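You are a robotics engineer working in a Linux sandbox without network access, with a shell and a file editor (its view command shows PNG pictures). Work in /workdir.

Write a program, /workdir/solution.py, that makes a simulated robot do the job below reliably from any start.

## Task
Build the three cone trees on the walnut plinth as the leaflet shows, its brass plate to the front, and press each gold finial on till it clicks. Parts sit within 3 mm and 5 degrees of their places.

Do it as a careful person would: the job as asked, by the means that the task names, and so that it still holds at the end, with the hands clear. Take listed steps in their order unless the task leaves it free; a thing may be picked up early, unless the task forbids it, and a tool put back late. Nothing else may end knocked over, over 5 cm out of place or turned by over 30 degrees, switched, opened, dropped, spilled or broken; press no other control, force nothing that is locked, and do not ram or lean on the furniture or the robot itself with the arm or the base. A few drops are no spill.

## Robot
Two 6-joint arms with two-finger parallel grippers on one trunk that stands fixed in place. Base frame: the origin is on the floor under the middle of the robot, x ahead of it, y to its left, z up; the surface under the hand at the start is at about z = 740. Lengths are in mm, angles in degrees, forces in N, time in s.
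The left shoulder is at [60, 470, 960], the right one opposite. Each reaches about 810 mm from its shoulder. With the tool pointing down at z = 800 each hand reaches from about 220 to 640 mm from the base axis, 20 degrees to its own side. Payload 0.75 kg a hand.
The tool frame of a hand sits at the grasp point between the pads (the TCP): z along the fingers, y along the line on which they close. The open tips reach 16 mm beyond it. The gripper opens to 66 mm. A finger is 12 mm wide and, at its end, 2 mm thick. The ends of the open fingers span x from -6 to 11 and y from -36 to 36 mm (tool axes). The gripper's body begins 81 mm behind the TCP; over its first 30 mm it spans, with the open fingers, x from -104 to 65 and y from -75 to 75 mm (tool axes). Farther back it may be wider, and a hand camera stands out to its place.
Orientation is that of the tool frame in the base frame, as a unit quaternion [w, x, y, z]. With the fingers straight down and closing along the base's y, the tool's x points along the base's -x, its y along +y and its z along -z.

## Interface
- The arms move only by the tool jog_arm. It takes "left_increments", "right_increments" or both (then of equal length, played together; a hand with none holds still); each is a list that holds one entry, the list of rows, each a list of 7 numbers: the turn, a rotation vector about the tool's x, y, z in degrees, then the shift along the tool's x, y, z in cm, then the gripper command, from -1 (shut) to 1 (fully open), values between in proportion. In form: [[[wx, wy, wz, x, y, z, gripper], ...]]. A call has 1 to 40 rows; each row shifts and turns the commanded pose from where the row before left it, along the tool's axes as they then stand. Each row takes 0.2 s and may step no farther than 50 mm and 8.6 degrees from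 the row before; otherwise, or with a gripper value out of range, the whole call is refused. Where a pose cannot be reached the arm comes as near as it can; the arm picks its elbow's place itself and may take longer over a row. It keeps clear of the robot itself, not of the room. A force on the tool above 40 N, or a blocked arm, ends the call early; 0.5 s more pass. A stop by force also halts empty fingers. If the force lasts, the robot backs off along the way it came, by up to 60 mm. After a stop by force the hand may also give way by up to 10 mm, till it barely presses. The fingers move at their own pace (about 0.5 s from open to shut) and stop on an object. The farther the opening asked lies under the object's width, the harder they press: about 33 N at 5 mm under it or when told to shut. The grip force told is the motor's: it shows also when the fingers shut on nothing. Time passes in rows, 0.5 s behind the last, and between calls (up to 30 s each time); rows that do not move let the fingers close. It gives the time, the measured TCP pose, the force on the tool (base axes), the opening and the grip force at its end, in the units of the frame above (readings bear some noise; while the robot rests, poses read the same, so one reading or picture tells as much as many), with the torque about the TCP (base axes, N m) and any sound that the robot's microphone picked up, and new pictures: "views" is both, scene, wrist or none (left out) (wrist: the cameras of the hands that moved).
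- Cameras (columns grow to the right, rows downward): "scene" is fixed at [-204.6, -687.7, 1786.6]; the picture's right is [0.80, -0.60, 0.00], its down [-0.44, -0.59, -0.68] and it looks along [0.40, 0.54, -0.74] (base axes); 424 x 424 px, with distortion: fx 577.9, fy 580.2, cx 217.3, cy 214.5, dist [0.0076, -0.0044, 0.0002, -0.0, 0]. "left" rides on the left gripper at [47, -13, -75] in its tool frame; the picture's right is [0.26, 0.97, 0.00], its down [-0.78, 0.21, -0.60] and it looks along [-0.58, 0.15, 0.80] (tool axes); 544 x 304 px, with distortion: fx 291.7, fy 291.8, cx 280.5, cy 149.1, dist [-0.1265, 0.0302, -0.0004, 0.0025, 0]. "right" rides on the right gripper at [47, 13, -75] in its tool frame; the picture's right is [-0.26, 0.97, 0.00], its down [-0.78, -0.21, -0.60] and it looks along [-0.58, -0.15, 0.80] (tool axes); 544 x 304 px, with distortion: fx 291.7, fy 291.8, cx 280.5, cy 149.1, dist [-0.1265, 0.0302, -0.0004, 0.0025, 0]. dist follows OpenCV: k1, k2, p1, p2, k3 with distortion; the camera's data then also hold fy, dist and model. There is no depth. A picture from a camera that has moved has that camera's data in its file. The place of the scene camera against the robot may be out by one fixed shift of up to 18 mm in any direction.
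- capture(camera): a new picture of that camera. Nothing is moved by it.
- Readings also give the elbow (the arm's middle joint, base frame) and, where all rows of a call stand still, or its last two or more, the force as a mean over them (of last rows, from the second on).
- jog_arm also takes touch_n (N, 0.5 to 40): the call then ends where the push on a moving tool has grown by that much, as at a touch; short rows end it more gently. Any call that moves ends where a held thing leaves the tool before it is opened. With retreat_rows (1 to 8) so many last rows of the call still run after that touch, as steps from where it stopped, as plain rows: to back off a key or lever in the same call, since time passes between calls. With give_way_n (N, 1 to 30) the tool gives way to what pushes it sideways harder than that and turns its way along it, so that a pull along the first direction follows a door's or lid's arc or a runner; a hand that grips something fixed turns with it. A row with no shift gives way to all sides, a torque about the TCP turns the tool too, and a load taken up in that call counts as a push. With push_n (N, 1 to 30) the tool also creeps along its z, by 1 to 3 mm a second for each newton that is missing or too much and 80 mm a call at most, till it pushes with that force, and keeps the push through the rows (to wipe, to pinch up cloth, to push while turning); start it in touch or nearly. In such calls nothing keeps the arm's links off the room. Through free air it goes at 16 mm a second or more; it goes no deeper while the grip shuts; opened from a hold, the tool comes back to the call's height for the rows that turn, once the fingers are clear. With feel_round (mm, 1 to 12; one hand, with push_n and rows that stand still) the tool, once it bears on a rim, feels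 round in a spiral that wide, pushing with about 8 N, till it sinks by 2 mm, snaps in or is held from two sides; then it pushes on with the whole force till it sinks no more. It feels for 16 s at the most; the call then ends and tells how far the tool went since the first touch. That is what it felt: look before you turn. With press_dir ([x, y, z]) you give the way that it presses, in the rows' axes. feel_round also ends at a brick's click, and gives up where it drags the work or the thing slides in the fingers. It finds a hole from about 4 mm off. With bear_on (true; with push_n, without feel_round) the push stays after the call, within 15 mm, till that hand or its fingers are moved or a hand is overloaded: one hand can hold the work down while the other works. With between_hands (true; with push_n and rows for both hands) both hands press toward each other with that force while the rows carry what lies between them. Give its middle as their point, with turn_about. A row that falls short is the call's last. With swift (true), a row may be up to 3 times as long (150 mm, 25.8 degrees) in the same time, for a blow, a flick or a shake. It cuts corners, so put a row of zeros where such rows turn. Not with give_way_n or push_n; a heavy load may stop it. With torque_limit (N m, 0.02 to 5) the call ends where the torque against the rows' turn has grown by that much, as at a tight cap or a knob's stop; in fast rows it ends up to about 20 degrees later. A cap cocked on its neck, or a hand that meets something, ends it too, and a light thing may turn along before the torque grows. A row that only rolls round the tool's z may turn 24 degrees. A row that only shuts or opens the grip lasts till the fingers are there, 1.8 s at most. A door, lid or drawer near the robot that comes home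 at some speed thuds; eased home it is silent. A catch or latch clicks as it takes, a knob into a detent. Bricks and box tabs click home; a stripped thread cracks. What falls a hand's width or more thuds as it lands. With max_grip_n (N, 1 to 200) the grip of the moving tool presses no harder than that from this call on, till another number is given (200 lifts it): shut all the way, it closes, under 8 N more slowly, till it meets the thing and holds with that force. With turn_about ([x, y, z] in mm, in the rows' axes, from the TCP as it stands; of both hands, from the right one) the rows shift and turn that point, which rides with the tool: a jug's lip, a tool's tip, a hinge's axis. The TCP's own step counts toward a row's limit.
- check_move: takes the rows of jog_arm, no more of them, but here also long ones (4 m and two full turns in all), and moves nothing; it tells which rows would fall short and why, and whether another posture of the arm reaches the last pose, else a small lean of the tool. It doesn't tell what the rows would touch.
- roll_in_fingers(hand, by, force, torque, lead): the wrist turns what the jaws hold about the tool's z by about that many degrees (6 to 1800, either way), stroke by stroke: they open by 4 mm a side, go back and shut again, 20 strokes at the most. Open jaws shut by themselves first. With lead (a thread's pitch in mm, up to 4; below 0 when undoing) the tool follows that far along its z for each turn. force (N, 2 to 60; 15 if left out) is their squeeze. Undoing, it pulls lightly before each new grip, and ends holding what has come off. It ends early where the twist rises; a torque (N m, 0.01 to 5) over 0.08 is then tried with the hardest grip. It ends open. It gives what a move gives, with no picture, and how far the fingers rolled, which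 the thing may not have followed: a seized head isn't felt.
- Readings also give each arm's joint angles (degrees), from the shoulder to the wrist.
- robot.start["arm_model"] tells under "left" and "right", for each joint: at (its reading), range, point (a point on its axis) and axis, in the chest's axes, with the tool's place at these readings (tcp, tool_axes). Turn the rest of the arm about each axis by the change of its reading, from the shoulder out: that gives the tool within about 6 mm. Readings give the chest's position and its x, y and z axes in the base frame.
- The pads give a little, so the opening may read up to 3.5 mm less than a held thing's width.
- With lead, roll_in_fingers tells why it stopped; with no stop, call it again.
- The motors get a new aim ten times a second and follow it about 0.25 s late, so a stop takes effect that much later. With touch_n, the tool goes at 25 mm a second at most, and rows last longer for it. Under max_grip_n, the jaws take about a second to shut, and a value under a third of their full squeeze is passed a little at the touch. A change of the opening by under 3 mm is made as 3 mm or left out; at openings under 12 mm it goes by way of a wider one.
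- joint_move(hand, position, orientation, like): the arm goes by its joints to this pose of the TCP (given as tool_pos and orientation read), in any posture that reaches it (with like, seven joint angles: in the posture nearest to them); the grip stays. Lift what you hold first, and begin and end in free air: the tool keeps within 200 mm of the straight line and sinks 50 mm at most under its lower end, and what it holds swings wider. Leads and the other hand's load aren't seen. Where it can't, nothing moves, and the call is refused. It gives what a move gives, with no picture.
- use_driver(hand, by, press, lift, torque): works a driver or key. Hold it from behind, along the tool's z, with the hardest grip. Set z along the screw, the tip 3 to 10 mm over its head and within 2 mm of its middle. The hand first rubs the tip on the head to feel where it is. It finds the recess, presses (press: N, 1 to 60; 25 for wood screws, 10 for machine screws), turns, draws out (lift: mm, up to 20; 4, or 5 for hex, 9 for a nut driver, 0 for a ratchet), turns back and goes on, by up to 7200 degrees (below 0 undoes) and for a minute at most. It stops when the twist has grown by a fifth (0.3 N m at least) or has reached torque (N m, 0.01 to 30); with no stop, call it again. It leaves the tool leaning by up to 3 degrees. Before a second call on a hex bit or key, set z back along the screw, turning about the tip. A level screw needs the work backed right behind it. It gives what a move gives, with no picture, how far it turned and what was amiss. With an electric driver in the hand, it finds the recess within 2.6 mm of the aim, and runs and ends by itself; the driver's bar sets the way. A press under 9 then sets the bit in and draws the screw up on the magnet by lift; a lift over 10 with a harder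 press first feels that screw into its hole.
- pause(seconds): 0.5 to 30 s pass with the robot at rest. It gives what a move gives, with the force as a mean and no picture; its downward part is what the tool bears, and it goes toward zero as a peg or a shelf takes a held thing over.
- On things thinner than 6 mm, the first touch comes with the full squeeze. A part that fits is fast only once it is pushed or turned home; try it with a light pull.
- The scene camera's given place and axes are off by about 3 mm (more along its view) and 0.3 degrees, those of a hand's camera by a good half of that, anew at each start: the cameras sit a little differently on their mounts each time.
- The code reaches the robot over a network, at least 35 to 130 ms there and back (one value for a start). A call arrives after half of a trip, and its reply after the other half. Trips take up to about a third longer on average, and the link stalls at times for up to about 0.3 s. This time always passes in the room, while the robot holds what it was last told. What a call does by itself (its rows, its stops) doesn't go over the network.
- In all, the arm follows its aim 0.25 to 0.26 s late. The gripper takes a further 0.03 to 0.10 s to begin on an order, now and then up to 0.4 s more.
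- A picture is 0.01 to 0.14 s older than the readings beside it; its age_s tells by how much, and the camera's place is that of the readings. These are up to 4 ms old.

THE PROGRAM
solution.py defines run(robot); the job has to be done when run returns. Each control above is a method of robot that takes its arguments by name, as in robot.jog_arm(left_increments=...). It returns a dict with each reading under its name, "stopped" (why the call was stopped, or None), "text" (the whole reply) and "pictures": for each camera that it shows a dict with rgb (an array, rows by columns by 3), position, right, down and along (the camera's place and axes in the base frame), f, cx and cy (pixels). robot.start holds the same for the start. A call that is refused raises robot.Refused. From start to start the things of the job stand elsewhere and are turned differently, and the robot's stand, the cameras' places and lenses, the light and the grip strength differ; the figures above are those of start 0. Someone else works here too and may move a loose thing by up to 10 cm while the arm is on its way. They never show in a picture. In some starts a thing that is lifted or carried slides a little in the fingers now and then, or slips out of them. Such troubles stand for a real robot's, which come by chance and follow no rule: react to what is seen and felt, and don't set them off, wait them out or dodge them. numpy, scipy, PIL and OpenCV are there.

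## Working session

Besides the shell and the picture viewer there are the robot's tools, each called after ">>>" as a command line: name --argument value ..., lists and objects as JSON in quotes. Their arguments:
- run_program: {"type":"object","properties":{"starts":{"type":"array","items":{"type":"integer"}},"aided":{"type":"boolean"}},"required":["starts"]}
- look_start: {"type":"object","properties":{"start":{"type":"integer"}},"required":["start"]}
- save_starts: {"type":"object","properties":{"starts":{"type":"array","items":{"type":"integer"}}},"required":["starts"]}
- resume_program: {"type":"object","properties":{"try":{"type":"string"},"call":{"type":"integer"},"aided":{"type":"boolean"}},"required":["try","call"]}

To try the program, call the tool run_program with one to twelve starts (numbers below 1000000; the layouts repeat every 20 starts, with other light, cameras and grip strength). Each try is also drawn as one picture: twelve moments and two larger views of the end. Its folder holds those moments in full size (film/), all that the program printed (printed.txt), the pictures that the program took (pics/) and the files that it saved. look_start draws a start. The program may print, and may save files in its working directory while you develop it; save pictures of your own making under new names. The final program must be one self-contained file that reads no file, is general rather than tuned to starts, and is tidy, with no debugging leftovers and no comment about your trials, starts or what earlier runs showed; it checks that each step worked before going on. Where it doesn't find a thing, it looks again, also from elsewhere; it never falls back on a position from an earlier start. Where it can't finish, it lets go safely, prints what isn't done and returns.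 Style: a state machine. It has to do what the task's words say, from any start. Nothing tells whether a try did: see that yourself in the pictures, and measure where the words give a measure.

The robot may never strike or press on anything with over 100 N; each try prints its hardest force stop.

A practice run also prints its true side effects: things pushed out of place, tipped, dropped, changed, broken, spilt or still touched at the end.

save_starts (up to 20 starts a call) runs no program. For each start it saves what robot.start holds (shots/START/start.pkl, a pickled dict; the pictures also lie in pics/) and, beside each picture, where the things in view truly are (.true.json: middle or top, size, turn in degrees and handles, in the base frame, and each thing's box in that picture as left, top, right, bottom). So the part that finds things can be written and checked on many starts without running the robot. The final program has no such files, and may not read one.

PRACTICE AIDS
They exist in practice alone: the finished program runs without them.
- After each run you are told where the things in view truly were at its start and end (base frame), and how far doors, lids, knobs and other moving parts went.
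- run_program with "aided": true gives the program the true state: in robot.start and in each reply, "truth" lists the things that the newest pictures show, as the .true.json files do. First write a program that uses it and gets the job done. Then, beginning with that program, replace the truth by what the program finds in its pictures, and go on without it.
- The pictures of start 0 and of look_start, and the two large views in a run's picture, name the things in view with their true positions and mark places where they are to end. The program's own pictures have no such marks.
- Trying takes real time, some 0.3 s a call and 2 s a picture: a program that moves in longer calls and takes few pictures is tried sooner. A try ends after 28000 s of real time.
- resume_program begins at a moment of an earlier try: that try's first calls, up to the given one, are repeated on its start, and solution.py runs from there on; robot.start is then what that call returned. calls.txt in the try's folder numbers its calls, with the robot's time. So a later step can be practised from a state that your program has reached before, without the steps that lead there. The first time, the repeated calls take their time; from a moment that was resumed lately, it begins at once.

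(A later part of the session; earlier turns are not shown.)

```bash
cd /workdir && cat src/70_job.py
```

```text
# ----------------------------------------------------------------------------- the job

# Poses of the right hand (azimuth, lean, x, y, z); the left hand's are their mirror images.
PARK = (0, 0, 280, -480, 1070)
SURVEY = [(10, -10, 240, -470, 1040), (0, -20, 330, -310, 1070), (-70, -10, 480, -160, 1020),
          (20, -10, 220, -130, 1040), (60, 0, 280, -140, 1070), (60, -10, 310, -210, 1070),
          (90, -10, 300, -160, 1040), (120, -40, 350, -140, 1040), (120, 0, 460, -160, 1040),
          (90, 0, 470, -500, 1070), (110, -20, 300, -500, 1020)]
SURVEY_PLAY = np.array([25, 8, 45, 45, 20])
RELAY_COST = 7.0
MOST_TROUBLES = 16


def posture(kin, azimuth, lean, x, y, z):
    return kin.joints(attitude(kin.side * azimuth, lean), np.array([x, kin.side * y, z], float))


@dataclasses.dataclass
class Move:
    """A part's way: which hand takes it with what rotation, and to which tree or resting pose it goes."""

    hand: Hand
    part: Part
    rot: np.ndarray
    tree: int = None
    rest: Pose = None
    views: list = None
    failures: int = 0


class Job:
    """The state machine: each state is a method that returns the next."""

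    def __init__(self, robot):
        self.hands = [Hand(robot, "left"), Hand(robot, "right")]
        self.scene = self.move = self.hold = None
        self.troubles = self.relays = self.vain_tours = 0
        self.rng = np.random.default_rng(0)

    def run(self):
        state = self.calibrate
        while state is not None:
            try:
                state = state()
            except Trouble as trouble:
                print("trouble:", trouble)
                self.troubles += 1
                state = self.recover if self.troubles <= MOST_TROUBLES + 4 else None
        self.report()

    def report(self):
        """Prints what is not done."""
        trees = self.scene.trees if self.scene else [[], [], []]
        for tree, (side, parts) in enumerate(zip(("right", "middle", "left"), trees)):
            if len(parts) < len(LEAFLET):
                print(f"not done: the {side} tree lacks", ", ".join(step[tree].name for step in LEAFLET[len(parts):]))
            elif tree in self.scene.unpressed:
                print(f"not done: the {side} tree's finial has not clicked")

    # ------------------------------------------------------------------------- getting about

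    def other(self, hand):
        return self.hands[hand is self.hands[0]]

    def obstacles(self, hand, parked=True):
        other = self.other(hand)
        q = posture(other.kin, *PARK) if parked else other.q
        return (self.scene.things() if self.scene else []) + ROBOT_BODY + arm_blocks(other.kin, q)

    def load_of(self, hand):
        return self.hold.load if self.hold and self.hold.hand is hand else None

    def space(self, hand):
        return Space(hand.kin, self.obstacles(hand, parked=False), hand.opening, self.load_of(hand))

    def look(self, hand):
        return self.hold.look() if self.load_of(hand) else hand.look()

    def go(self, hand, q):
        if np.abs(q - hand.q).max() < 2:
            return
        for margin in (20, 10, 4):
            corners = self.space(hand).route(hand.q, q, margin)
            if corners is not None:
                return hand.travel(corners)
        raise Trouble(f"no free way for the {hand.name} hand")

    def park(self, hand):
        self.go(hand, posture(hand.kin, *PARK))

    def tour(self, look):
        """What look gives at each hand's survey poses, which shift after a tour in vain."""
        sights = []
        for hand in self.hands:
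            self.park(hand)
        for hand in self.hands:
            for pose in SURVEY:
                shifts = self.rng.uniform(-1, 1, (8, 5)) * SURVEY_PLAY * min(self.vain_tours, 1)
                options = [q for q in (posture(hand.kin, *(pose + shift)) for shift in shifts) if not np.isnan(q).any()]
                options = [q for q in options if self.space(hand).room(q[None])[0] > 24]
                if options:
                    self.go(hand, options[0])
                    sights.append((hand, look(hand)))
            self.park(hand)
        self.vain_tours += 1
        return sights

    # ------------------------------------------------------------------------- planning

    def hover(self, hand, load, seat, entry):
        """The tool's rotation for bringing a load into a pose, and the posture in which it hangs over the entry."""
        cost, rot = best_seating(hand.kin, self.obstacles(hand), load, seat, entry, least=0.5)
        if cost == np.inf:
            raise Trouble(f"no room to put the {load.kind.name} in its place")
        return rot, hand.joints(rot, entry + HOVER * UP - rot @ load.pose.foot)

    def resting_place(self, hand, load, lying, onward=lambda part: 0.0):
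        """The best free pose on the board to leave a load in; onward gives the cost of going on from there."""
        board, kind, things = self.scene.board, load.kind, self.obstacles(hand)
        least, best = np.inf, None
        for x, y, azimuth in self.rng.uniform((-150, -330, 0), (150, 330, 360), (400 if lying else 150, 3)):
            spot = board.middle + board.rot @ [x, y, 4]
            left = Part(kind, kind.lying(spot, azimuth) if lying else Pose(spot))
            if gaps(left.surface(), things).min() > 22:
                cost = best_seating(hand.kin, things, load, left.pose, left.pose.foot)[0]
                cost += onward(left) if cost < least else 0
                if cost < least:
                    least, best = cost, left.pose
        if best is None:
            raise Trouble(f"no spot to put the {kind.name} down")
        return best

    def plan_move(self, parts, kinds):
        """The easiest of the moves that take loose parts to the trees, directly or by way of the board."""
        scene, ways = self.scene, list(itertools.product(self.hands, LEANS))

        def picks_of(part, numbers):
            return [best_pick(hand.kin, self.obstacles(hand), scene, part, lean) for hand, lean in (ways[i] for i in numbers)]

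        def seat_cost(tree, hand, lean):
            things = [thing for thing in self.obstacles(hand) if thing not in parts]
            cost = best_seating(hand.kin, things, planned_load(kinds[tree], lean), *scene.way_onto(tree))[0]
            return cost + abs(lean - LEANS[0]) / 12

        picks = {part: picks_of(part, range(len(ways))) for part in parts}
        pick_costs = {part: np.array([cost for cost, _ in picks[part]]) for part in parts}
        seat_costs = {tree: np.array([seat_cost(tree, *way) for way in ways]) for tree in kinds}
        pairs = [(part, tree) for part in parts for tree, kind in kinds.items()
                 if part.kind.name == kind.name and scene.threaded_on(part) in (None, tree)]
        direct = {(part, tree): (pick_costs[part] + seat_costs[tree]).min() for part, tree in pairs}
        relayed = {(part, tree): pick_costs[part].min() + seat_costs[tree].min() + RELAY_COST * 3 ** self.relays
                   + 50 * (part.kind.role == "rod" and part.stands()) for part, tree in pairs}
        costs = {pair: min(direct[pair], relayed[pair], 200) for pair in pairs}
        orders = itertools.permutations(parts + [None] * (len(kinds) - len(parts)))
        order = min(orders, key=lambda order: sum(costs.get(pair, 1000) for pair in zip(order, kinds)))
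        part, tree = min(zip(order, kinds), key=lambda pair: costs.get(pair, 1000) - 100 * (
            pair in costs and scene.threaded_on(pair[0]) is not None))
        if costs.get((part, tree), 200) == 200:
            raise Trouble(f"no {kinds[tree].role} can be reached")
        part.kind = kinds[tree]
        if direct[part, tree] <= relayed[part, tree]:
            way = (pick_costs[part] + seat_costs[tree]).argmin()
            return Move(ways[way][0], part, picks[part][way][1], tree=tree)
        lying = not part.stands() or part.kind.role == "rod"
        way, takers = pick_costs[part].argmin(), np.argsort(seat_costs[tree])[:8 if lying else 2]
        move = Move(ways[way][0], part, picks[part][way][1])
        move.rest = self.resting_place(move.hand, self.coming_load(move), lying, lambda left: min(
            cost + seat_costs[tree][i] for i, (cost, _) in zip(takers, picks_of(left, takers))))
        self.relays += 1
        return move

    def coming_load(self, move):
        return Part(move.part.kind, move.part.pose.within(move.rot, grip_pose(self.scene, move.part, move.rot)[0]))

    def plan_press(self, tree):
        finial = self.scene.trees[tree][-1]
        ways = [best_press(hand.kin, self.obstacles(hand), finial) for hand in self.hands]
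        way = np.argmin([cost for cost, _ in ways])
        if ways[way][0] == np.inf:
            raise Trouble("a finial cannot be reached")
        return Move(self.hands[way], finial, ways[way][1], tree=tree)

    # ------------------------------------------------------------------------- states

    def calibrate(self):
        """Looks the table over, finds the arms' errors from those pictures, and then the parts."""
        pictures = self.tour(Hand.picture)
        for hand in self.hands:
            hand.fix_mount()
        for hand in self.hands:
            hand.kin.cal = CAL_START.copy()
        views = [HandView(picture, hand.kin, hand.opening) for hand, picture in pictures]
        holes = Calibration(views).solve()
        for (hand, _), view in zip(pictures, views):
            hand.view = view
        self.scene = Scene(holes, Plan(views, *TABLE_AREA))
        return self.choose

    def survey(self):
        """Looks the table over again."""
        scene, held = self.scene, self.hold and self.hold.load
        views = [view for _, view in self.tour(self.look)]
        plan = Plan(views, *TABLE_AREA)
        scene.follow_plinth(plan)
        scene.take_stock(plan, held)
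        for tree, kind in scene.wanted().items():
            if kind.name in [lost.name for lost in scene.missing(kind.role, held)]:
                near = nearest_views(views, scene.way_onto(tree)[0].at(kind.shape.height))
                part = scene.see_placed(tree, kind, near)
                if part:
                    scene.book(tree, part, near)
        return self.carry if held else self.choose

    def choose(self):
        """Picks the next move of the leaflet's present step."""
        scene, kinds = self.scene, self.scene.wanted()
        self.move = None
        if scene.unpressed:
            self.move = self.plan_press(min(scene.unpressed))
            return self.sight
        if not kinds:
            return self.finish
        role = next(iter(kinds.values())).role
        parts = [part for part in scene.loose if part.kind.role == role]
        if len(parts) < len(kinds) and (not parts or self.vain_tours < 2):
            raise Trouble(f"a {role} was not found")
        self.move = self.plan_move(parts, kinds)
        in_the_way = scene.threaded_on(self.move.part) is not None
        return self.approach if self.move.tree is None or in_the_way else self.sight

    def sight(self):
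        """Measures the top of the tree from two sides, with the hand that is going to work there."""
        scene, move, hand, tree = self.scene, self.move, self.move.hand, self.move.tree
        self.park(self.other(hand))
        if tree in scene.unpressed:
            near = hand.joints(move.rot, press_pose(move.part, move.rot) + 25 * UP)
            top = move.part.top()
        else:
            seat, top = scene.way_onto(tree)
            near = self.hover(hand, self.load_of(hand) or self.coming_load(move), seat, top)[1]
        marks = top + np.vstack([[0, 0, 0], 11 * RING[::8]] + [[0, 0, 7], [0, 0, -12], [0, 0, -22]] * bool(scene.trees[tree]))
        move.views = []
        for q in vantages(self.space(hand), hand.view.from_tool(), marks, near, scene.trees[tree] + [scene.plinth], self.rng):
            self.go(hand, q)
            move.views.append(self.look(hand))
        scene.see_top(tree, move.views)
        return self.press if tree in scene.unpressed else self.mate if self.hold else self.approach

    def approach(self):
        """Brings the hand before the part and measures it from there."""
        hand, part, rot = self.move.hand, self.move.part, self.move.rot
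        self.park(self.other(hand))
        self.go(hand, hand.joints(rot, grip_pose(self.scene, part, rot)[0] - STAND_OFF * rot[:, 2]))
        hand.set_opening(part.kind.opening)
        spread = (2, 2, 0.5, 0.5, 0.5, 0) if part.stands() else (2, 2, 0.5, 1, 1, 4)
        pose, support = fit_pose(part.kind.shape, part.pose, [hand.look()], spread, part.kind.grip)
        if support < LEAST_SUPPORT[part.kind.role]:
            raise Trouble(f"the {part.kind.name} is no longer where it was")
        part.pose = pose
        return self.grasp

    def grasp(self):
        """Comes down on the part, closes the fingers and lifts it."""
        scene, hand, part, rot = self.scene, self.move.hand, self.move.part, self.move.rot
        place = grip_pose(scene, part, rot)[0]
        for up, back in ((0.7, 18), (1, 0), (0.4, 0), (0, 0)):
            hand.slide(rot, place + up * DESCENT * UP - back * rot[:, 2])
        hand.settle(rot, place, 2.0, 2)
        hand.set_opening(0, rest=5, max_grip_n=part.kind.force)
        hold = Hold(hand, part)
        if not hold.firm():
            raise Trouble(f"the fingers missed the {part.kind.name}")
        scene.loose.remove(part)
        self.hold, foot, tree = hold, hold.pose().foot, scene.threaded_on(part)
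        if tree is not None:
            hold.rise(max(scene.way_onto(tree)[1][2] + HOVER, foot[2] + 10))
        elif part.kind.role == "rod" and part.stands():
            hold.rise(foot[2] + LIFT)
        else:
            hold.move(foot + LIFT * UP, step=8.0)
        return self.carry

    def carry(self):
        """Sees how the part sits in the fingers."""
        self.hold.look()
        if not self.hold.firm():
            raise Trouble(f"the {self.hold.kind.name} has slipped")
        return self.leave if self.move.tree is None else self.mate if self.move.views else self.sight

    def mate(self):
        """Threads the part onto its tree and lowers it."""
        scene, hold, hand, tree = self.scene, self.hold, self.hold.hand, self.move.tree
        role = hold.kind.role
        hold.rot, q = self.hover(hand, hold.load, *scene.way_onto(tree))
        self.go(hand, q)
        view = hold.check()
        if role == "finial":
            scene.see_top(tree, self.move.views + [view])
        seat, entry = scene.way_onto(tree)
        hand.clicked = False
        if role in ("cone", "collar"):
            start = entry + 5 * UP
            hold.move(start)
        else:
            start = hold.enter(entry)
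        if role in ("spool", "disc"):
            start = hold.enter(entry - TENON_LENGTH * UP)
        if role == "finial":
            hold.sink(start, start - 3 * UP, 2.5, 2)
            hold.check()
        elif hold.set_down(start, seat.foot) > (12 if role == "rod" else 5):
            raise Trouble(f"the {hold.kind.name} did not go all the way down")
        return self.release

    def leave(self):
        """Puts the part down on the board, or a rod back into the rack."""
        hold, rest = self.hold, self.move.rest
        slot = hold.kind.role == "rod" and rest.axis[2] > 0.7
        entry = rest.foot + 25 * slot * UP
        hold.rot, q = self.hover(hold.hand, hold.load, rest, entry)
        self.go(hold.hand, q)
        hold.check(rest.axis)
        hold.set_down(hold.enter(entry) if slot else entry + HOVER * UP, rest.foot)
        return self.release

    def release(self):
        """Lets go, draws back and looks whether the part sits as it should."""
        scene, kind, hand, tree = self.scene, self.hold.kind, self.hold.hand, self.move.tree
        hand.relax()
        hand.set_opening(kind.opening, rest=3)
        self.hold = None
        rot, pos = hand.pose()
        hand.slide(rot, pos - STAND_OFF * rot[:, 2], rest=1)
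        views = [hand.look()]
        if tree is None:
            scene.loose.append(Part(kind, self.move.rest))
            return self.choose
        part = scene.see_placed(tree, kind, views, 4.0 * (kind.role == "finial" and not hand.clicked))
        if part is None:
            raise Trouble(f"the {kind.name} is not on its tree")
        if not scene.book(tree, part, views):
            self.troubles += 1
            return self.choose if self.troubles <= MOST_TROUBLES else self.finish
        if hand.clicked:
            scene.unpressed.discard(tree)
        self.relays = self.vain_tours = 0
        return self.choose

    def press(self):
        """Presses a finial home with the fingertips, and looks at it."""
        scene, hand, finial, rot, tree = self.scene, self.move.hand, self.move.part, self.move.rot, self.move.tree
        place, home = press_pose(finial, rot), scene.holes[tree][2] + finial.kind.seat
        self.go(hand, hand.joints(rot, place + 25 * UP))
        hand.set_opening(PRESS_OPENING, rest=3)
        for above in (14, 10, 6, 3):
            hand.slide(rot, place + above * UP)
        hand.clicked = False
        hand.bear_down(rot, place, place[2] - max(finial.pose.foot[2] - home, 0) - 7)
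        if hand.clicked:
            scene.unpressed.discard(tree)
        hand.slide(rot, hand.pose()[1] + 18 * UP, step=6.0)
        hand.set_opening(finial.kind.opening)
        hand.slide(rot, place + 12 * UP - 0.7 * STAND_OFF * rot[:, 2], rest=1)
        scene.see_top(tree, [hand.look()])
        if tree in scene.unpressed:
            raise Trouble("the finial did not click")
        return self.choose

    def back_off(self, hand):
        """Takes a hand straight out of where it works: up if it holds a part, else open and backward."""
        hand.send([], rest=3)
        if self.hold and not self.hold.firm():
            self.hold = None
        if self.hold is None:
            hand.set_opening(self.move.part.kind.opening, rest=3)
        rot, pos = hand.pose()
        close = self.space(hand).room(hand.q[None])[0] < 12
        if close and self.hold:
            self.hold.rot, foot = rot, self.hold.pose().foot
            tree = self.scene.threaded_on(Part(self.hold.kind, self.hold.pose()))
            clear = BOARD_TOP + LIFT if tree is None else self.scene.way_onto(tree)[1][2] + HOVER
            self.hold.rise(max(clear, foot[2] + 5))
        elif close:
            hand.slide(rot, pos - STAND_OFF * rot[:, 2])
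        rot, pos = hand.pose()
        shifts = np.array([up * UP - back * rot[:, 2] for up in (110, 70) for back in (0, 40, 80)])
        _, gap = self.space(hand).along(rot, pos + np.linspace(0.25, 1, 4)[:, None] * shifts[:, None])
        if pos[2] < 900 and gap.max() > 8 and self.hold is None:
            hand.slide(rot, pos + shifts[np.argmax(gap > 8)], step=20.0)

    def recover(self):
        """Gets clear after a trouble, and then tries again, puts the part down or looks about."""
        move, last = self.move, self.troubles > MOST_TROUBLES
        if move:
            self.back_off(move.hand)
            move.failures, move.views = move.failures + 1, None
        if self.hold and (last or move.failures > 2):
            part, rod = move.part, self.hold.kind.role == "rod"
            if rod and part.stands() and self.scene.threaded_on(part) is None:
                move.rest = part.pose
            else:
                move.rest = self.resting_place(move.hand, self.hold.load, rod or not part.stands())
            move.tree = None
            return self.carry
        if last:
            return self.finish
        if self.hold and move.failures == 1:
            return self.carry
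        return self.survey if self.scene else self.calibrate

    def finish(self):
        for hand in self.hands:
            self.park(hand)


def run(robot):
    Job(robot).run()
```

```bash
cd /workdir && cat src/65_hold.py src/60_plan.py
```

```text
# ----------------------------------------------------------------------------- a part in the hand

IN_HAND = (0.8, 0.7, 0.8, 0.4, 0.8, 0.4)
SLID = (4.0, 0.7, 4.0, 1.0, 6.0, 1.0)
# Offsets to try at a mouth: along the camera's line of sight, which it judges worst, and across it.
PECKS = [(0, 0), (1.4, 0), (-1.4, 0), (0, 1.3), (0, -1.3), (2.9, 0), (-2.9, 0)]


class Hold:
    """A part in a hand's fingers; its moves are those of the part's foot."""

    def __init__(self, hand, part):
        self.hand, self.kind = hand, part.kind
        self.rot, pos = hand.pose()
        pose = part.pose.within(self.rot, pos)
        axis = unit(pose.axis * [1, 0, 1])
        self.gripped = Pose(pose.at(self.kind.grip) * [1, 0, 1] - self.kind.grip * axis, axis)
        self.load = Part(self.kind, self.gripped)

    def look(self):
        """A picture, in which the part's place in the fingers is measured anew."""
        view = self.hand.look()
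        shape, views, pivot = self.kind.shape, [view.from_tool()], self.kind.grip
        pose, support = fit_pose(shape, self.gripped, views, IN_HAND, pivot)
        swings = (0,) if support > 0.45 else (0, -15, 15, -30, 30, -45, 45)
        guesses = [self.gripped.stepped(np.array([0, 0, 0, 0, swing, 0.0]), pivot) for swing in swings]
        slid, better = max((fit_pose(shape, guess, views, SLID, pivot) for guess in guesses), key=lambda fit: fit[1])
        if better > max(support + 0.04, 0.35):
            pose = self.gripped = slid
        self.load.pose, self.support = pose, max(support, better)
        self.hand.view = view.past(Solid(self.load.surface()), *view.tool)
        return self.hand.view

    def firm(self):
        """Whether the fingers' opening tells that the part is between them."""
        return abs(self.hand.opening - self.kind.width) < 4.8

    def pose(self):
        return self.load.pose.moved(*self.hand.pose())

    def check(self, axis=UP):
        """Looks at the part, and aims the tool so that the part's axis is the given one."""
        view = self.look()
        now = self.rot @ self.load.pose.axis
        tilt = angle_between(now, axis)
        if not self.firm() or tilt > 12:
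            raise Trouble(f"the {self.kind.name} has slid in the fingers")
        if tilt > 0.7:
            self.rot = turn(tilt * unit(np.cross(now, axis))) @ self.rot
        return view

    def tool_place(self, foot):
        return foot - self.rot @ self.load.pose.foot

    def move(self, foot, **options):
        self.hand.slide(self.rot, self.tool_place(foot), **options)

    def rise(self, height):
        """Draws the part straight up till its foot is at that height."""
        foot = self.pose().foot
        for z in np.linspace(foot[2], height, max(int((height - foot[2]) / 10), 0) + 2)[1:]:
            self.move(foot * [1, 1, 0] + z * UP, step=5.0)

    def sink(self, start, end, step, patience):
        """Works the foot down a line to its end; False once it makes no headway so many times."""
        aim = lowest = self.pose().foot[2]
        stalls = 0
        while lowest > end[2] and stalls < patience:
            urge = 2.0 * max(stalls - 1, 0)
            aim = max(aim - step, lowest - max(step, 6) - urge, end[2] - 3.5 - urge)
            foot = end + (start - end) * np.clip((aim - end[2]) / (start[2] - end[2]), 0, 1)
            self.move(foot * [1, 1, 0] + aim * UP, step=5.0, free=False)
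            height = self.pose().foot[2]
            reached, wanted = (self.hand.joints(self.rot, self.tool_place(foot * [1, 1, 0] + z * UP)) for z in (height, aim))
            self.hand.make_up(0.45, (wanted - reached) * np.clip(1 - (lowest - height) / step, 0, 1))
            stalls = stalls + (height > aim + 3) if height > lowest - 0.8 else 0
            lowest = min(lowest, height)
        return lowest <= end[2]

    def enter(self, mouth):
        """Pecks about a mouth till the foot passes it; gives the place at which it did."""
        for along, across in PECKS:
            spot = mouth + along * np.cross(self.rot[:, 1], UP) + across * self.rot[:, 1] * [1, 1, 0]
            for above in (8, 5, 2.5):
                self.move(spot + above * UP)
            if self.sink(spot, spot - 4 * UP, 2.5, 3):
                return spot - 4 * UP
            self.move(spot + 5 * UP, free=False)
            self.check()
        raise Trouble(f"the {self.kind.name} did not go on")

    def set_down(self, start, seat):
        """Lowers the part till it is on its seat or bears on something; gives its height over the seat."""
        near = seat + (start - seat) * min(0.9, 8 / (start[2] - seat[2]))
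        if self.sink(start, near, 8, 5):
            self.sink(near, seat - (1.5 if self.kind.role in ("cone", "collar") else -0.5) * UP, 2.5, 3)
        return self.pose().foot[2] - seat[2]


# ----------------------------------------------------------------------------- choosing postures

AZIMUTHS = np.arange(-180, 180, 10.0)
LEANS = (35, 25, 45, 55, 70, 90, 10)
STAND_OFF = 65.0
DESCENT = 6.0
HOVER = 17.0
LIFT = 45.0
PAD_MIDDLE = 3.0
# A finial is pressed with the fingertips, which stand on its shoulders either side of the spike.
PRESS_OPENING = 13.0
PRESS_TIP = np.array([6.5, 0.0, 16.5])
SHOULDER = 21.5


def way_cost(q, gap, least=2.5):
    """Prefers room, and postures away from full stretch and from the joints' limits."""
    q = np.nan_to_num(q)
    excess = [(60 - q[..., 2]) / 22, (32 - q[..., 4]) / 9, (q[..., 4] - 105) / 9, np.abs(q[..., 3]) / 45,
              (np.abs(q[..., 5]) - 60) / 50]
    strain = sum(np.maximum(term, 0) ** 2 for term in excess).max(1)
    return np.where(gap >= least, strain + (np.maximum(12 - gap, 0) / 4) ** 2, np.inf)


def grip_pose(scene, part, rot):
    """Where the tool stands when it grips a part with that rotation, and by how much the floor holds it up."""
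    kind = part.kind
    place = part.pose.at(kind.grip) - rot @ [PAD_MIDDLE, 0, kind.depth]
    halves = np.outer([-1, 1], [kind.width / 2, kind.opening / 2 + 2]).ravel()
    tips = box((-1, 8), halves, (16.5,)) @ np.swapaxes(rot, -1, -2) + place[..., None, :]
    raised = np.maximum((scene.floor_at(tips) - 1.5 - tips[..., 2]).max(-1), 0)
    return place + raised[..., None] * UP, raised


def press_pose(finial, rot):
    return finial.pose.at(SHOULDER) - rot @ PRESS_TIP


def planned_load(kind, lean):
    """A part as it would sit in the fingers, in the tool's axes."""
    axis = UP @ attitude(0, lean)
    return Part(kind, Pose([PAD_MIDDLE, 0, kind.depth] - kind.grip * axis, axis))


def best_pick(kin, things, scene, part, lean):
    """The cost of the best way to pick a part up, and the tool's rotation."""
    kind = part.kind
    rots = frame_of(part.pose.axis) @ attitude(AZIMUTHS, lean)
    places, raised = grip_pose(scene, part, rots)
    ups, backs = np.array([0, 1, 0.6, 0])[:, None] * DESCENT, np.array([0, 0, 0.4, 1])[:, None] * STAND_OFF
    ways = places[:, None] + ups * UP - backs * rots[:, None, :, 2]
    others = [thing for thing in things if thing is not part]
    if not part.stands() and part.bounds()[0][2] > PLINTH_TOP - 8:
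        others = [thing for thing in others if thing is not scene.plinth]
    floor = TABLE_TOP - 3
    q, gap = Space(kin, others, kind.opening).along(rots[:, None], ways, floor)
    own = Space(kin, [part], kind.opening).along(rots[:, None], ways, floor)[1]
    lifts = places[:, None] + np.array([[0, 0, 20], [0, 0, LIFT]])
    lifting = Space(kin, others, kind.width).along(rots[:, None], lifts, floor)[1]
    cost = way_cost(q, np.where((own > 1.5) & (raised < 6.5), np.minimum(gap, lifting), -1)) + (raised / 2.5) ** 2
    return cost.min(), rots[cost.argmin()]


def best_seating(kin, things, load, seat, entry, least=5.5):
    """The cost of the best way to lower a load from entry into a pose, and the tool's rotation."""
    forward = unit(np.cross([0, 1, 0], load.pose.axis))
    upright = np.array([forward, np.cross(load.pose.axis, forward), load.pose.axis])
    rots = frame_of(seat.axis) @ about(2, AZIMUTHS) @ upright
    places = np.linspace(entry + HOVER * UP, seat.foot + 2 * UP, 5) - (rots @ load.pose.foot)[:, None]
    retreat = places[:, -1:] - np.array([[0.4], [1]]) * STAND_OFF * rots[:, None, :, 2]
    ways = np.concatenate([places, retreat], 1)
    cost = way_cost(*Space(kin, things, load.kind.opening).along(rots[:, None], ways, BOARD_TOP - 1), least)
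    return cost.min(), rots[cost.argmin()]


def best_press(kin, things, finial):
    """The cost of the best way to press a finial home, and the tool's rotation."""
    azimuths, leans = (grid.ravel() for grid in np.meshgrid(AZIMUTHS, (10, 18, 25, 35, 45)))
    rots = attitude(azimuths, leans)
    places = press_pose(finial, rots)[:, None]
    above = places + np.array([[0, 0, -6], [0, 0, 25]])
    ways = np.concatenate([above, places + 15 * UP - 0.7 * STAND_OFF * rots[:, None, :, 2]], 1)
    others = [thing for thing in things if thing is not finial]
    cost = way_cost(*Space(kin, others, PRESS_OPENING).along(rots[:, None], ways)) + leans / 15
    return cost.min(), rots[cost.argmin()]


def vantages(space, eye, marks, near, ignoring, rng):
    """Up to two postures, close to a given one, from which the camera sees the marks from different sides.

    eye is the camera's view in the tool's axes."""
    swing, lean, reach, u, v = rng.uniform((-65, 0, 100, 0.12, 0.15), (65, 42, 210, 0.88, 0.85), (1200, 5)).T
    across = space.kin.pose(near)[0][:, 1]
    rots = attitude(np.degrees(np.arctan2(-across[0], across[1])) + swing, lean)
    spots = eye.eye + reach[:, None] * eye.rays(np.column_stack([u, v]) * eye.size)
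    places = marks[0] - (rots @ spots[..., None])[..., 0]
    seen = eye.sees((marks - places[:, None]) @ rots, 8).mean(1)
    keep = np.flatnonzero(seen > 0.5)
    q, gap = space.along(rots[keep, None], places[keep, None])
    keep, q, gap = keep[gap > 14], q[gap > 14], gap[gap > 14]
    if not len(keep):
        return []
    eyes = places[keep] + rots[keep] @ eye.eye
    lines = marks + np.linspace(0.05, 0.8, 16)[:, None, None, None] * (eyes[:, None] - marks)
    hidden = (gaps(lines, [thing for thing in space.things if thing not in ignoring]) < 1).any(0).mean(1)
    effort = np.linalg.norm((q[:, 0] - near) * JOINT_LEVERS, axis=1)
    cost = 12 * (1 - seen[keep] + hidden) + 0.5 * way_cost(q, gap - 10) + reach[keep] / 100 + effort / 300
    bearings = unit(eyes - marks[0])
    first = cost.argmin()
    apart = np.degrees(np.arccos(np.clip(bearings @ bearings[first], -1, 1)))
    second = (cost + (np.maximum(40 - apart, 0) / 16) ** 2).argmin()
    return [q[i, 0] for i in dict.fromkeys((second, first))]
```

```bash
cd /workdir && cat src/55_scene.py src/50_hand.py
```

```text
# ----------------------------------------------------------------------------- the work place

ROBOT_BODY = [Block((0, 0, 810), (352, 1400, 50)), Block((60, 470, 900), (130, 130, 220)),
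              Block((60, -470, 900), (130, 130, 220))]


# How far the rod's tip stands out of a cone that is right down, and how high other parts may sit.
PROTRUSION = 12.5
MOST_HEIGHT = {"rod": 4.0, "spool": 4.0, "disc": 4.0, "cone": 1.1, "collar": 4.0, "finial": 10.0}


def measured(shape, guess, views, spread):
    """The pose of a shape that has to be there, pivoted at its top."""
    pose, support = fit_pose(shape, guess, views, spread, shape.height)
    if support < 0.3:
        raise Trouble("the tree was not seen")
    return pose


def tenon_in(cone, views):
    """The pose of the rod's tip that stands out of a cone, and how well the pictures bear it out."""
    guess = Pose(cone.top() + (PROTRUSION - TENON_LENGTH) * UP)
    return fit_pose(TENON, guess, views, (0.9, 0.9, 1.5, 0.5, 0.5, 0), TENON_LENGTH)


class Scene:
    """What is known of the table: the plinth with its trees, the loose parts and what else stands there."""

    def __init__(self, holes, plan):
        self.trees = [[], [], []]
        self.unpressed = set()
        self.place_plinth(np.array(holes[:3]) * [1, 1, 0] + PLINTH_TOP * UP)
        self.take_stock(plan)

    def place_plinth(self, holes):
        self.holes, across = holes, unit(holes[2] - holes[0])
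        self.plinth = Block(holes[1] - 14 * UP, (98, 328, 28), np.column_stack([np.cross(across, UP), across, UP]))
        for hole, parts in zip(holes, self.trees):
            for part in parts:
                part.pose = Pose(hole + part.kind.seat * UP)

    def follow_plinth(self, plan):
        holes = find_plinth(plan, self.plinth)
        if np.abs(holes - self.holes).max() > 3.5:
            self.place_plinth(holes)

    def things(self):
        return [self.plinth, self.rack, self.leaflet] + self.loose + [part for tree in self.trees for part in tree]

    def floor_at(self, points):
        """The height of the table, board or plinth under some points."""
        over_board, over_plinth = (block.beyond(points)[..., :2].max(-1) < 0 for block in (self.board, self.plinth))
        return np.where(over_plinth, PLINTH_TOP, np.where(over_board, BOARD_TOP, TABLE_TOP))

    def step(self):
        """The leaflet's step that is under way."""
        return min(len(parts) for parts in self.trees)

    def wanted(self):
        """The kinds that this step still calls for, by their trees."""
        step = self.step()
        return {tree: LEAFLET[step][tree] for tree, parts in enumerate(self.trees) if len(parts) == step < len(LEAFLET)}

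    def missing(self, role, held=None):
        """The kinds of that role whose parts are not held, built in or known to lie somewhere."""
        kinds = [kind for step in LEAFLET for kind in step if kind.role == role]
        for part in self.things() + [held]:
            same = [kind for kind in kinds if isinstance(part, Part) and kind.name == part.kind.name]
            if same:
                kinds.remove(same[0])
        return kinds

    def take_stock(self, plan, held=None):
        """Finds the loose parts afresh."""
        self.board = find_board(plan)
        self.rack = find_rack(plan, self.plinth)
        self.leaflet = find_leaflet(plan, self.rack)
        self.loose = []
        self.loose += find_rods(plan, self.rack, self.missing("rod", held))
        for role in ("cone", "spool", "disc", "collar", "finial"):
            kinds = self.missing(role, held)
            for name in dict.fromkeys(kind.name for kind in kinds):
                same = [kind for kind in kinds if kind.name == name]
                self.loose += find_upright(plan, same[0], self.board, self.things(), len(same))

    def way_onto(self, tree):
        """The pose in which a tree's next part belongs, and where its foot meets the tree on the way down."""
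        hole, parts = self.holes[tree], self.trees[tree]
        entry = parts[0].top() if parts else hole
        height = LEAFLET[len(parts)][tree].seat
        lean = (entry - hole) * [1, 1, 0] / max(entry[2] - hole[2], 1)
        return Pose(hole + height * (UP + lean)), entry

    def threaded_on(self, part):
        """The tree that a loose part hangs or stands on, or None."""
        offsets = part.pose.foot - self.holes
        trees = np.flatnonzero(np.hypot(offsets[:, 0], offsets[:, 1]) < 12)
        return int(trees[0]) if len(trees) and part.stands() else None

    def see_top(self, tree, views):
        """Measures, in close views, the uppermost of a tree: its hole, its rod's tip or its finial."""
        parts, spread = self.trees[tree], (2.5, 2.5, 0.8, 0.8, 0.8, 0)
        if not parts:
            self.holes[tree] = measured(HOLE, Pose(self.holes[tree]), views, spread[:3] + (0, 0, 0)).foot
            return
        if len(parts) == len(LEAFLET):
            parts[-1].pose = measured(FINIAL, parts[-1].pose, views, (2.5, 2.5, 2, 1, 1, 0))
            return
        rod = parts[0]
        if len(parts) > 3:
            cone = parts[3]
            cone.pose = measured(cone.kind.shape, cone.pose, views, spread)
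            tenon, support = tenon_in(cone, views)
            top = tenon.at(TENON_LENGTH) if support > 0.3 else cone.top() + PROTRUSION * UP
        else:
            guess = Pose(rod.top() - ROD_TOP.height * rod.pose.axis, rod.pose.axis)
            top = measured(ROD_TOP, guess, views, spread).at(ROD_TOP.height)
        aside = (top - self.holes[tree]) * [1, 1, 0]
        self.holes[tree] += unit(aside) * max(np.linalg.norm(aside) - 4.5, 0)
        axis = unit(top - self.holes[tree] + 11 * UP)
        rod.pose = Pose(top - rod.kind.shape.height * axis, axis)

    def see_placed(self, tree, kind, views, height=0.0):
        """The part of that kind, if the pictures show it on a tree, about so high over its place."""
        guess = Pose(self.way_onto(tree)[0].at(height))
        spread, pivot = ((1, 1, 1, 1, 1, 0), 11) if kind.role == "rod" else ((2, 2, 2.5, 2, 2, 0), kind.grip)
        if kind.role == "collar":
            cone = self.trees[tree][3]
            core = np.vstack([cone.top() + 7 * RING, cone.pose.foot + (cone.kind.shape.radius - 1.7) * RING])
            views = [view.past(Solid(core)) for view in views]
        pose, support = fit_pose(kind.shape, guess, views, spread, pivot)
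        return Part(kind, pose) if support > LEAST_SUPPORT[kind.role] else None

    def book(self, tree, part, views):
        """Counts a part that was seen on a tree as built in if it sits as it should, else as loose."""
        role = part.kind.role
        height = part.pose.foot[2] - self.way_onto(tree)[0].foot[2]
        if role == "cone":
            tenon, support = tenon_in(part, views)
            height = part.top()[2] + PROTRUSION - tenon.at(TENON_LENGTH)[2] if support > 0.35 else height - 2
        seated = height < MOST_HEIGHT[role] and angle_between(part.pose.axis, UP) < (12 if role == "finial" else 6)
        (self.trees[tree] if seated else self.loose).append(part)
        if seated and role == "finial":
            self.unpressed.add(tree)
        return seated


def gaps(points, things):
    """The distance of points from the nearest of some things, up to FAR."""
    flat = points.reshape(-1, 3)
    x, y, z = np.ascontiguousarray(flat.T)
    gap = np.full(len(flat), FAR)
    for thing in things:
        low, high = thing.bounds()
        near = np.flatnonzero((z < high[2] + FAR) & (y > low[1] - FAR) & (y < high[1] + FAR))
        near = near[(x[near] > low[0] - FAR) & (x[near] < high[0] + FAR)]
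        if len(near):
            gap[near] = np.minimum(gap[near], thing.distance(flat[near]))
    return gap.reshape(points.shape[:-1])


def arm_blocks(kin, q):
    """Boxes round an arm's hand and forearm."""
    elbow, wrist, fore, _ = kin.chain(q)
    rot, pos = kin.pose(q)
    return [Block(pos + rot @ [-22, 0, -115], (180, 150, 264), rot), Block((elbow + wrist) / 2, (100, 100, 400), fore)]


class Space:
    """How much room one hand has among the things, at a given opening and with its load."""

    def __init__(self, kin, things, opening, load=None):
        self.kin, self.things = kin, things
        self.fingers, self.body = gripper_points(round(opening), kin.side)
        if load is not None:
            self.fingers = np.vstack([self.fingers, load.surface()])

    def measure(self, q):
        """For each posture the least gap to any thing, and the lowest point of fingers and load."""
        rot, pos = self.kin.pose(q)
        elbow, wrist, _, _ = self.kin.chain(q)
        fingers, body = (points @ np.swapaxes(rot, 1, 2) + pos[:, None] for points in (self.fingers, self.body))
        forearm = wrist[:, None] + np.linspace(0, 0.8, 7)[:, None] * (elbow - wrist)[:, None]
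        forearm = (forearm[:, :, None] + 45 * np.vstack([np.eye(3), -np.eye(3)])).reshape(len(q), -1, 3)
        gap = gaps(np.concatenate([fingers, body, forearm], 1), self.things).min(1)
        return np.minimum(gap, body[..., 2].min(1) - BOARD_TOP), fingers[..., 2].min(1)

    def room(self, q):
        gap, lowest = self.measure(q)
        return np.minimum(gap, lowest - BOARD_TOP)

    def along(self, rots, places, floor=BOARD_TOP + 1):
        """For ways of tool poses (way, pose), the joint angles and each way's least gap; -1 if barred."""
        q = self.kin.joints(rots, places)
        fine = ((q > JOINT_LOW + 3) & (q < JOINT_HIGH - 3)).all((1, 2))
        least = np.full(len(q), -1.0)
        if fine.any():
            gap, lowest = (v.reshape(-1, q.shape[1]).min(1) for v in self.measure(q[fine].reshape(-1, 6)))
            least[fine] = np.where(lowest > floor, gap, -1)
        return q, least

    def route(self, start, goal, margin):
        """Corners of a free way in joint space, or None."""
        ends = np.array([start, goal])
        rots, places = self.kin.pose(ends)
        slack = np.minimum(self.room(ends), margin) - 1.5
        nodes = [ends, self.high_postures()]
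        for rot, pos in zip(rots, places):
            inward = unit((self.kin.shoulder - pos) * [1, 1, 0])
            shifts = [up * UP + back * way for up in (0, 50, 110, 190, 270) for way in (-rot[:, 2], inward)
                      for back in (0, 60, 140)]
            nodes.append(self.kin.joints(rot, pos + np.unique(shifts, axis=0)))
        nodes = np.vstack(nodes)
        nodes = np.vstack([ends, nodes[2:][~np.isnan(nodes[2:]).any(1)]])

        def free(q):
            reach = np.linalg.norm(self.kin.pose(q)[1][:, None] - places, axis=-1)
            return self.room(q) >= np.minimum((slack + 0.1 * reach).min(1), margin)

        nodes = nodes[free(nodes) | (np.arange(len(nodes)) < 2)]
        cost = np.linalg.norm((nodes[:, None] - nodes) * JOINT_LEVERS, axis=-1) + 25
        checked = set()
        for _ in range(250):
            before = dijkstra(cost, indices=1, return_predecessors=True)[1]
            if before[0] < 0:
                return None
            path = [0]
            while path[-1] != 1:
                path.append(before[path[-1]])
            for a, b in zip(path, path[1:]):
                if (a, b) not in checked:
                    t = np.linspace(0, 1, int(cost[a, b] / 12) + 2)[1:-1, None]
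                    if not free(nodes[a] + t * (nodes[b] - nodes[a])).all():
                        cost[a, b] = cost[b, a] = 0
                        break
                    checked.add((a, b))
            else:
                return nodes[path[1:]]
        return None

    def high_postures(self):
        azimuth, lean, x, y, z = np.random.default_rng(0).uniform(
            (-30, -10, 230, -480, 1000), (100, 50, 500, 60, 1150), (90, 5)).T
        side = self.kin.side
        return self.kin.joints(attitude(side * azimuth, lean), np.column_stack([x, side * y, z]))


# ----------------------------------------------------------------------------- moving a hand

FRICTION = np.array([0.17, 0.37, 0.42, 0.16, 0.25, 0.18])
STIFFNESS = np.radians([43.0, 265.0, 227.0, 10.0, 37.0, 10.4])
FULL_OPENING = 66.0
SLIDE = 3.0
HARDEST_PUSH = 32.0


class Hand:
    """Moves one arm. Each command leads the joints by the angle that their friction takes up."""

    def __init__(self, robot, name):
        self.robot, self.name = robot, name
        self.kin = Kinematics(1 if name == "right" else -1)
        self.grip = 1.0
        self.lead = self.sense = self.sliding = np.zeros(6)
        self.clicked = False
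        self.mounts = []
        self.view = None
        self.read(robot.start)

    def read(self, reply):
        self.reply = reply
        w, x, y, z = reply[self.name + "_orientation"]
        self.told = Rotation.from_quat([x, y, z, w]).as_matrix(), np.array(reply[self.name + "_tool_pos"], float)
        self.q = self.kin.read_joints(*self.told)
        if np.isnan(self.q).any():
            self.q = np.delete(np.array(reply[self.name + "_joint angles"], float), 2)
        self.opening = float(reply[self.name + "_opening"])
        self.listen(reply)

    def listen(self, reply):
        sounds = [line for line in reply["text"].splitlines() if line.startswith("heard")]
        self.clicked |= any("snap" in sound or "click" in sound for sound in sounds)

    def pose(self):
        return self.kin.pose(self.q)

    def picture(self):
        """A new picture; each also tells once more how the camera is given to sit on the tool."""
        reply = self.robot.capture(camera=self.name)
        self.listen(reply)
        picture = reply["pictures"][self.name]
        view, (rot, pos) = View(picture), self.told
        self.mounts.append((rot.T @ view.rot, (view.eye - pos) @ rot))
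        return picture

    def fix_mount(self):
        rots, places = zip(*self.mounts)
        self.kin.mount = Rotation.from_matrix(rots).mean().as_matrix(), np.mean(places, 0)

    def look(self):
        self.view = HandView(self.picture(), self.kin, self.opening)
        self.q = self.view.q
        return self.view

    def friction(self, q):
        """The shoulder's friction grows with the arm's reach."""
        reach = np.linalg.norm((self.kin.chain(q)[1] - self.kin.shoulder)[:2])
        return FRICTION + np.array([0, 0.00163 * reach, 0, 0, 0, 0])

    def rows_to(self, aims):
        """The rows that lead from the last command through some sets of joint angles."""
        track = [self.q + self.lead]
        for aim in aims:
            rot, pos = self.kin.read_pose(np.array([track[-1], aim]))
            size = max(np.linalg.norm(pos[1] - pos[0]) / 42, np.linalg.norm(turn_of(rot[0].T @ rot[1])) / 7.5)
            track += list(np.linspace(track[-1], aim, int(size) + 2)[1:])
        rot, pos = self.kin.read_pose(np.array(track))
        return [[*turn_of(rot[i].T @ rot[i + 1]), *((pos[i + 1] - pos[i]) @ rot[i] / 10), self.grip]
                for i in range(len(track) - 1)]

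    def send(self, aims, rest=0, **options):
        """Commands the joint angles in turn, and then so many rows of rest."""
        rows = np.array(self.rows_to(aims) + [[0, 0, 0, 0, 0, 0, self.grip]] * rest, float).tolist()
        before, command = self.q, aims[-1] if len(aims) else self.q + self.lead
        for i in range(0, len(rows), 40):
            try:
                self.read(self.robot.jog_arm(**{self.name + "_increments": [rows[i:i + 40]]}, views="none", **options))
            except self.robot.Refused as refusal:
                raise Trouble(f"a move was refused: {refusal}") from refusal
            if self.reply["stopped"] or "out of reach" in self.reply["text"]:
                self.lead = np.zeros(6)
                raise Trouble(f"the {self.name} arm stopped early: {self.reply['stopped'] or 'out of reach'}")
        self.lead = command - self.q
        self.sliding = self.sense * (self.sense * (self.q - before) * JOINT_LEVERS > SLIDE)

    def make_up(self, share, expected=0.0):
        """Has the next commands make up for a share of the joints' lag that friction doesn't explain."""
        lag, friction = self.lead - expected, self.friction(self.q)
        explained = np.where(self.sliding != 0, self.sliding * friction, np.clip(lag, -friction, friction))
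        self.lead = self.lead - share * (lag - explained)

    def aims_for(self, track):
        """The commands under which the joints follow a track of joint angles."""
        ways = np.diff(np.vstack([self.q, track]), axis=0) * JOINT_LEVERS
        senses = np.clip(ways * len(track) / 0.3, -1, 1)
        self.sense = np.trunc(senses[-1])
        return [q + sense * self.friction(q) for q, sense in zip(track, senses)]

    def joints(self, rot, pos):
        q = self.kin.joints(rot, pos)
        if np.isnan(q).any():
            raise Trouble(f"a place is out of the {self.name} arm's reach")
        return q

    def slide(self, rot, pos, step=12.0, free=True, **options):
        """Moves the tool along the straight way to a true pose; free tells that it meets nothing."""
        rot0, pos0 = self.pose()
        swing, length = turn_of(rot @ rot0.T), np.linalg.norm(pos - pos0)
        count = int(max(length / step, np.linalg.norm(swing) / 4)) + 1
        t = np.arange(1, count + 1)[:, None] / count
        self.send(self.aims_for(self.joints(turn(t * swing) @ rot0, pos0 + t * (pos - pos0))), **options)
        if free:
            self.make_up(0.45 if length < 30 else 0.8)

    def settle(self, rot, pos, within, tries):
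        """Corrects till the tool is at the pose."""
        for _ in range(tries):
            if np.linalg.norm(self.pose()[1] - pos) < within:
                break
            self.slide(rot, pos)

    def push(self, rot, pos, force, trim):
        """Leads the joints beyond a pose by what makes the tool push down with that force."""
        q = self.joints(rot, pos)
        sinking = (pos[2] - self.kin.pose(q + 0.01 * np.eye(6))[1][:, 2]) / np.radians(0.01) / 1000
        aim = q + np.sign(self.joints(rot, pos - UP) - q) * self.friction(q) + force * sinking / STIFFNESS + trim
        self.ease_to(aim)

    def bear_down(self, rot, pos, lowest):
        """Pushes straight down at a place, harder and harder, till it clicks or the tool gets that low."""
        trim = np.zeros(6)
        for force in np.arange(1.5, HARDEST_PUSH, 1.5):
            self.push(rot, pos * [1, 1, 0] + self.pose()[1] * UP, force, trim)
            place = self.pose()[1]
            stray = np.linalg.norm((place - pos)[:2])
            if self.clicked or place[2] < lowest or stray > 8:
                break
            if force < 5:
                pos = (pos + place) / 2
            share = 0.7 * (1 - 0.8 / max(stray, 0.8))
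            trim = 0.95 * trim + share * (self.joints(rot, pos * [1, 1, 0] + place * UP) - self.q)
        self.relax()

    def ease_to(self, aim):
        last = self.q + self.lead
        count = int(np.linalg.norm((aim - last) * JOINT_LEVERS) / 8) + 1
        self.send(np.linspace(last, aim, count + 1)[1:])

    def relax(self):
        """Stops pushing on whatever the tool touches."""
        self.ease_to(self.q)

    def travel(self, corners, pace=1.0):
        """Runs along straight lines in joint space, slowly at both ends."""
        corners = np.vstack([self.q, corners])
        fine = np.vstack([np.linspace(a, b, 60, endpoint=False) for a, b in zip(corners, corners[1:])] + [corners[-1]])
        rot, pos = self.kin.read_pose(fine)
        swing = np.linalg.norm(turn_of(np.swapaxes(rot[:-1], 1, 2) @ rot[1:]), axis=1)
        steps = np.maximum(np.linalg.norm(np.diff(pos, axis=0), axis=1), 5 * swing) + 1e-6
        done = np.cumsum(steps) - steps / 2
        speed = pace * np.minimum(32, 10 + 0.4 * np.minimum(done, steps.sum() - done))
        clock = np.concatenate([[0], np.cumsum(steps / speed)])
        ticks = np.linspace(0, clock[-1], int(clock[-1]) + 2)[1:]
        self.send(self.aims_for(np.column_stack([np.interp(ticks, clock, angles) for angles in fine.T])), rest=1)
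        self.make_up(1.0)

    def set_opening(self, width, rest=2, **options):
        self.grip = float(np.clip(2 * width / FULL_OPENING - 1, -1, 1))
        self.send([], rest, **options)
```

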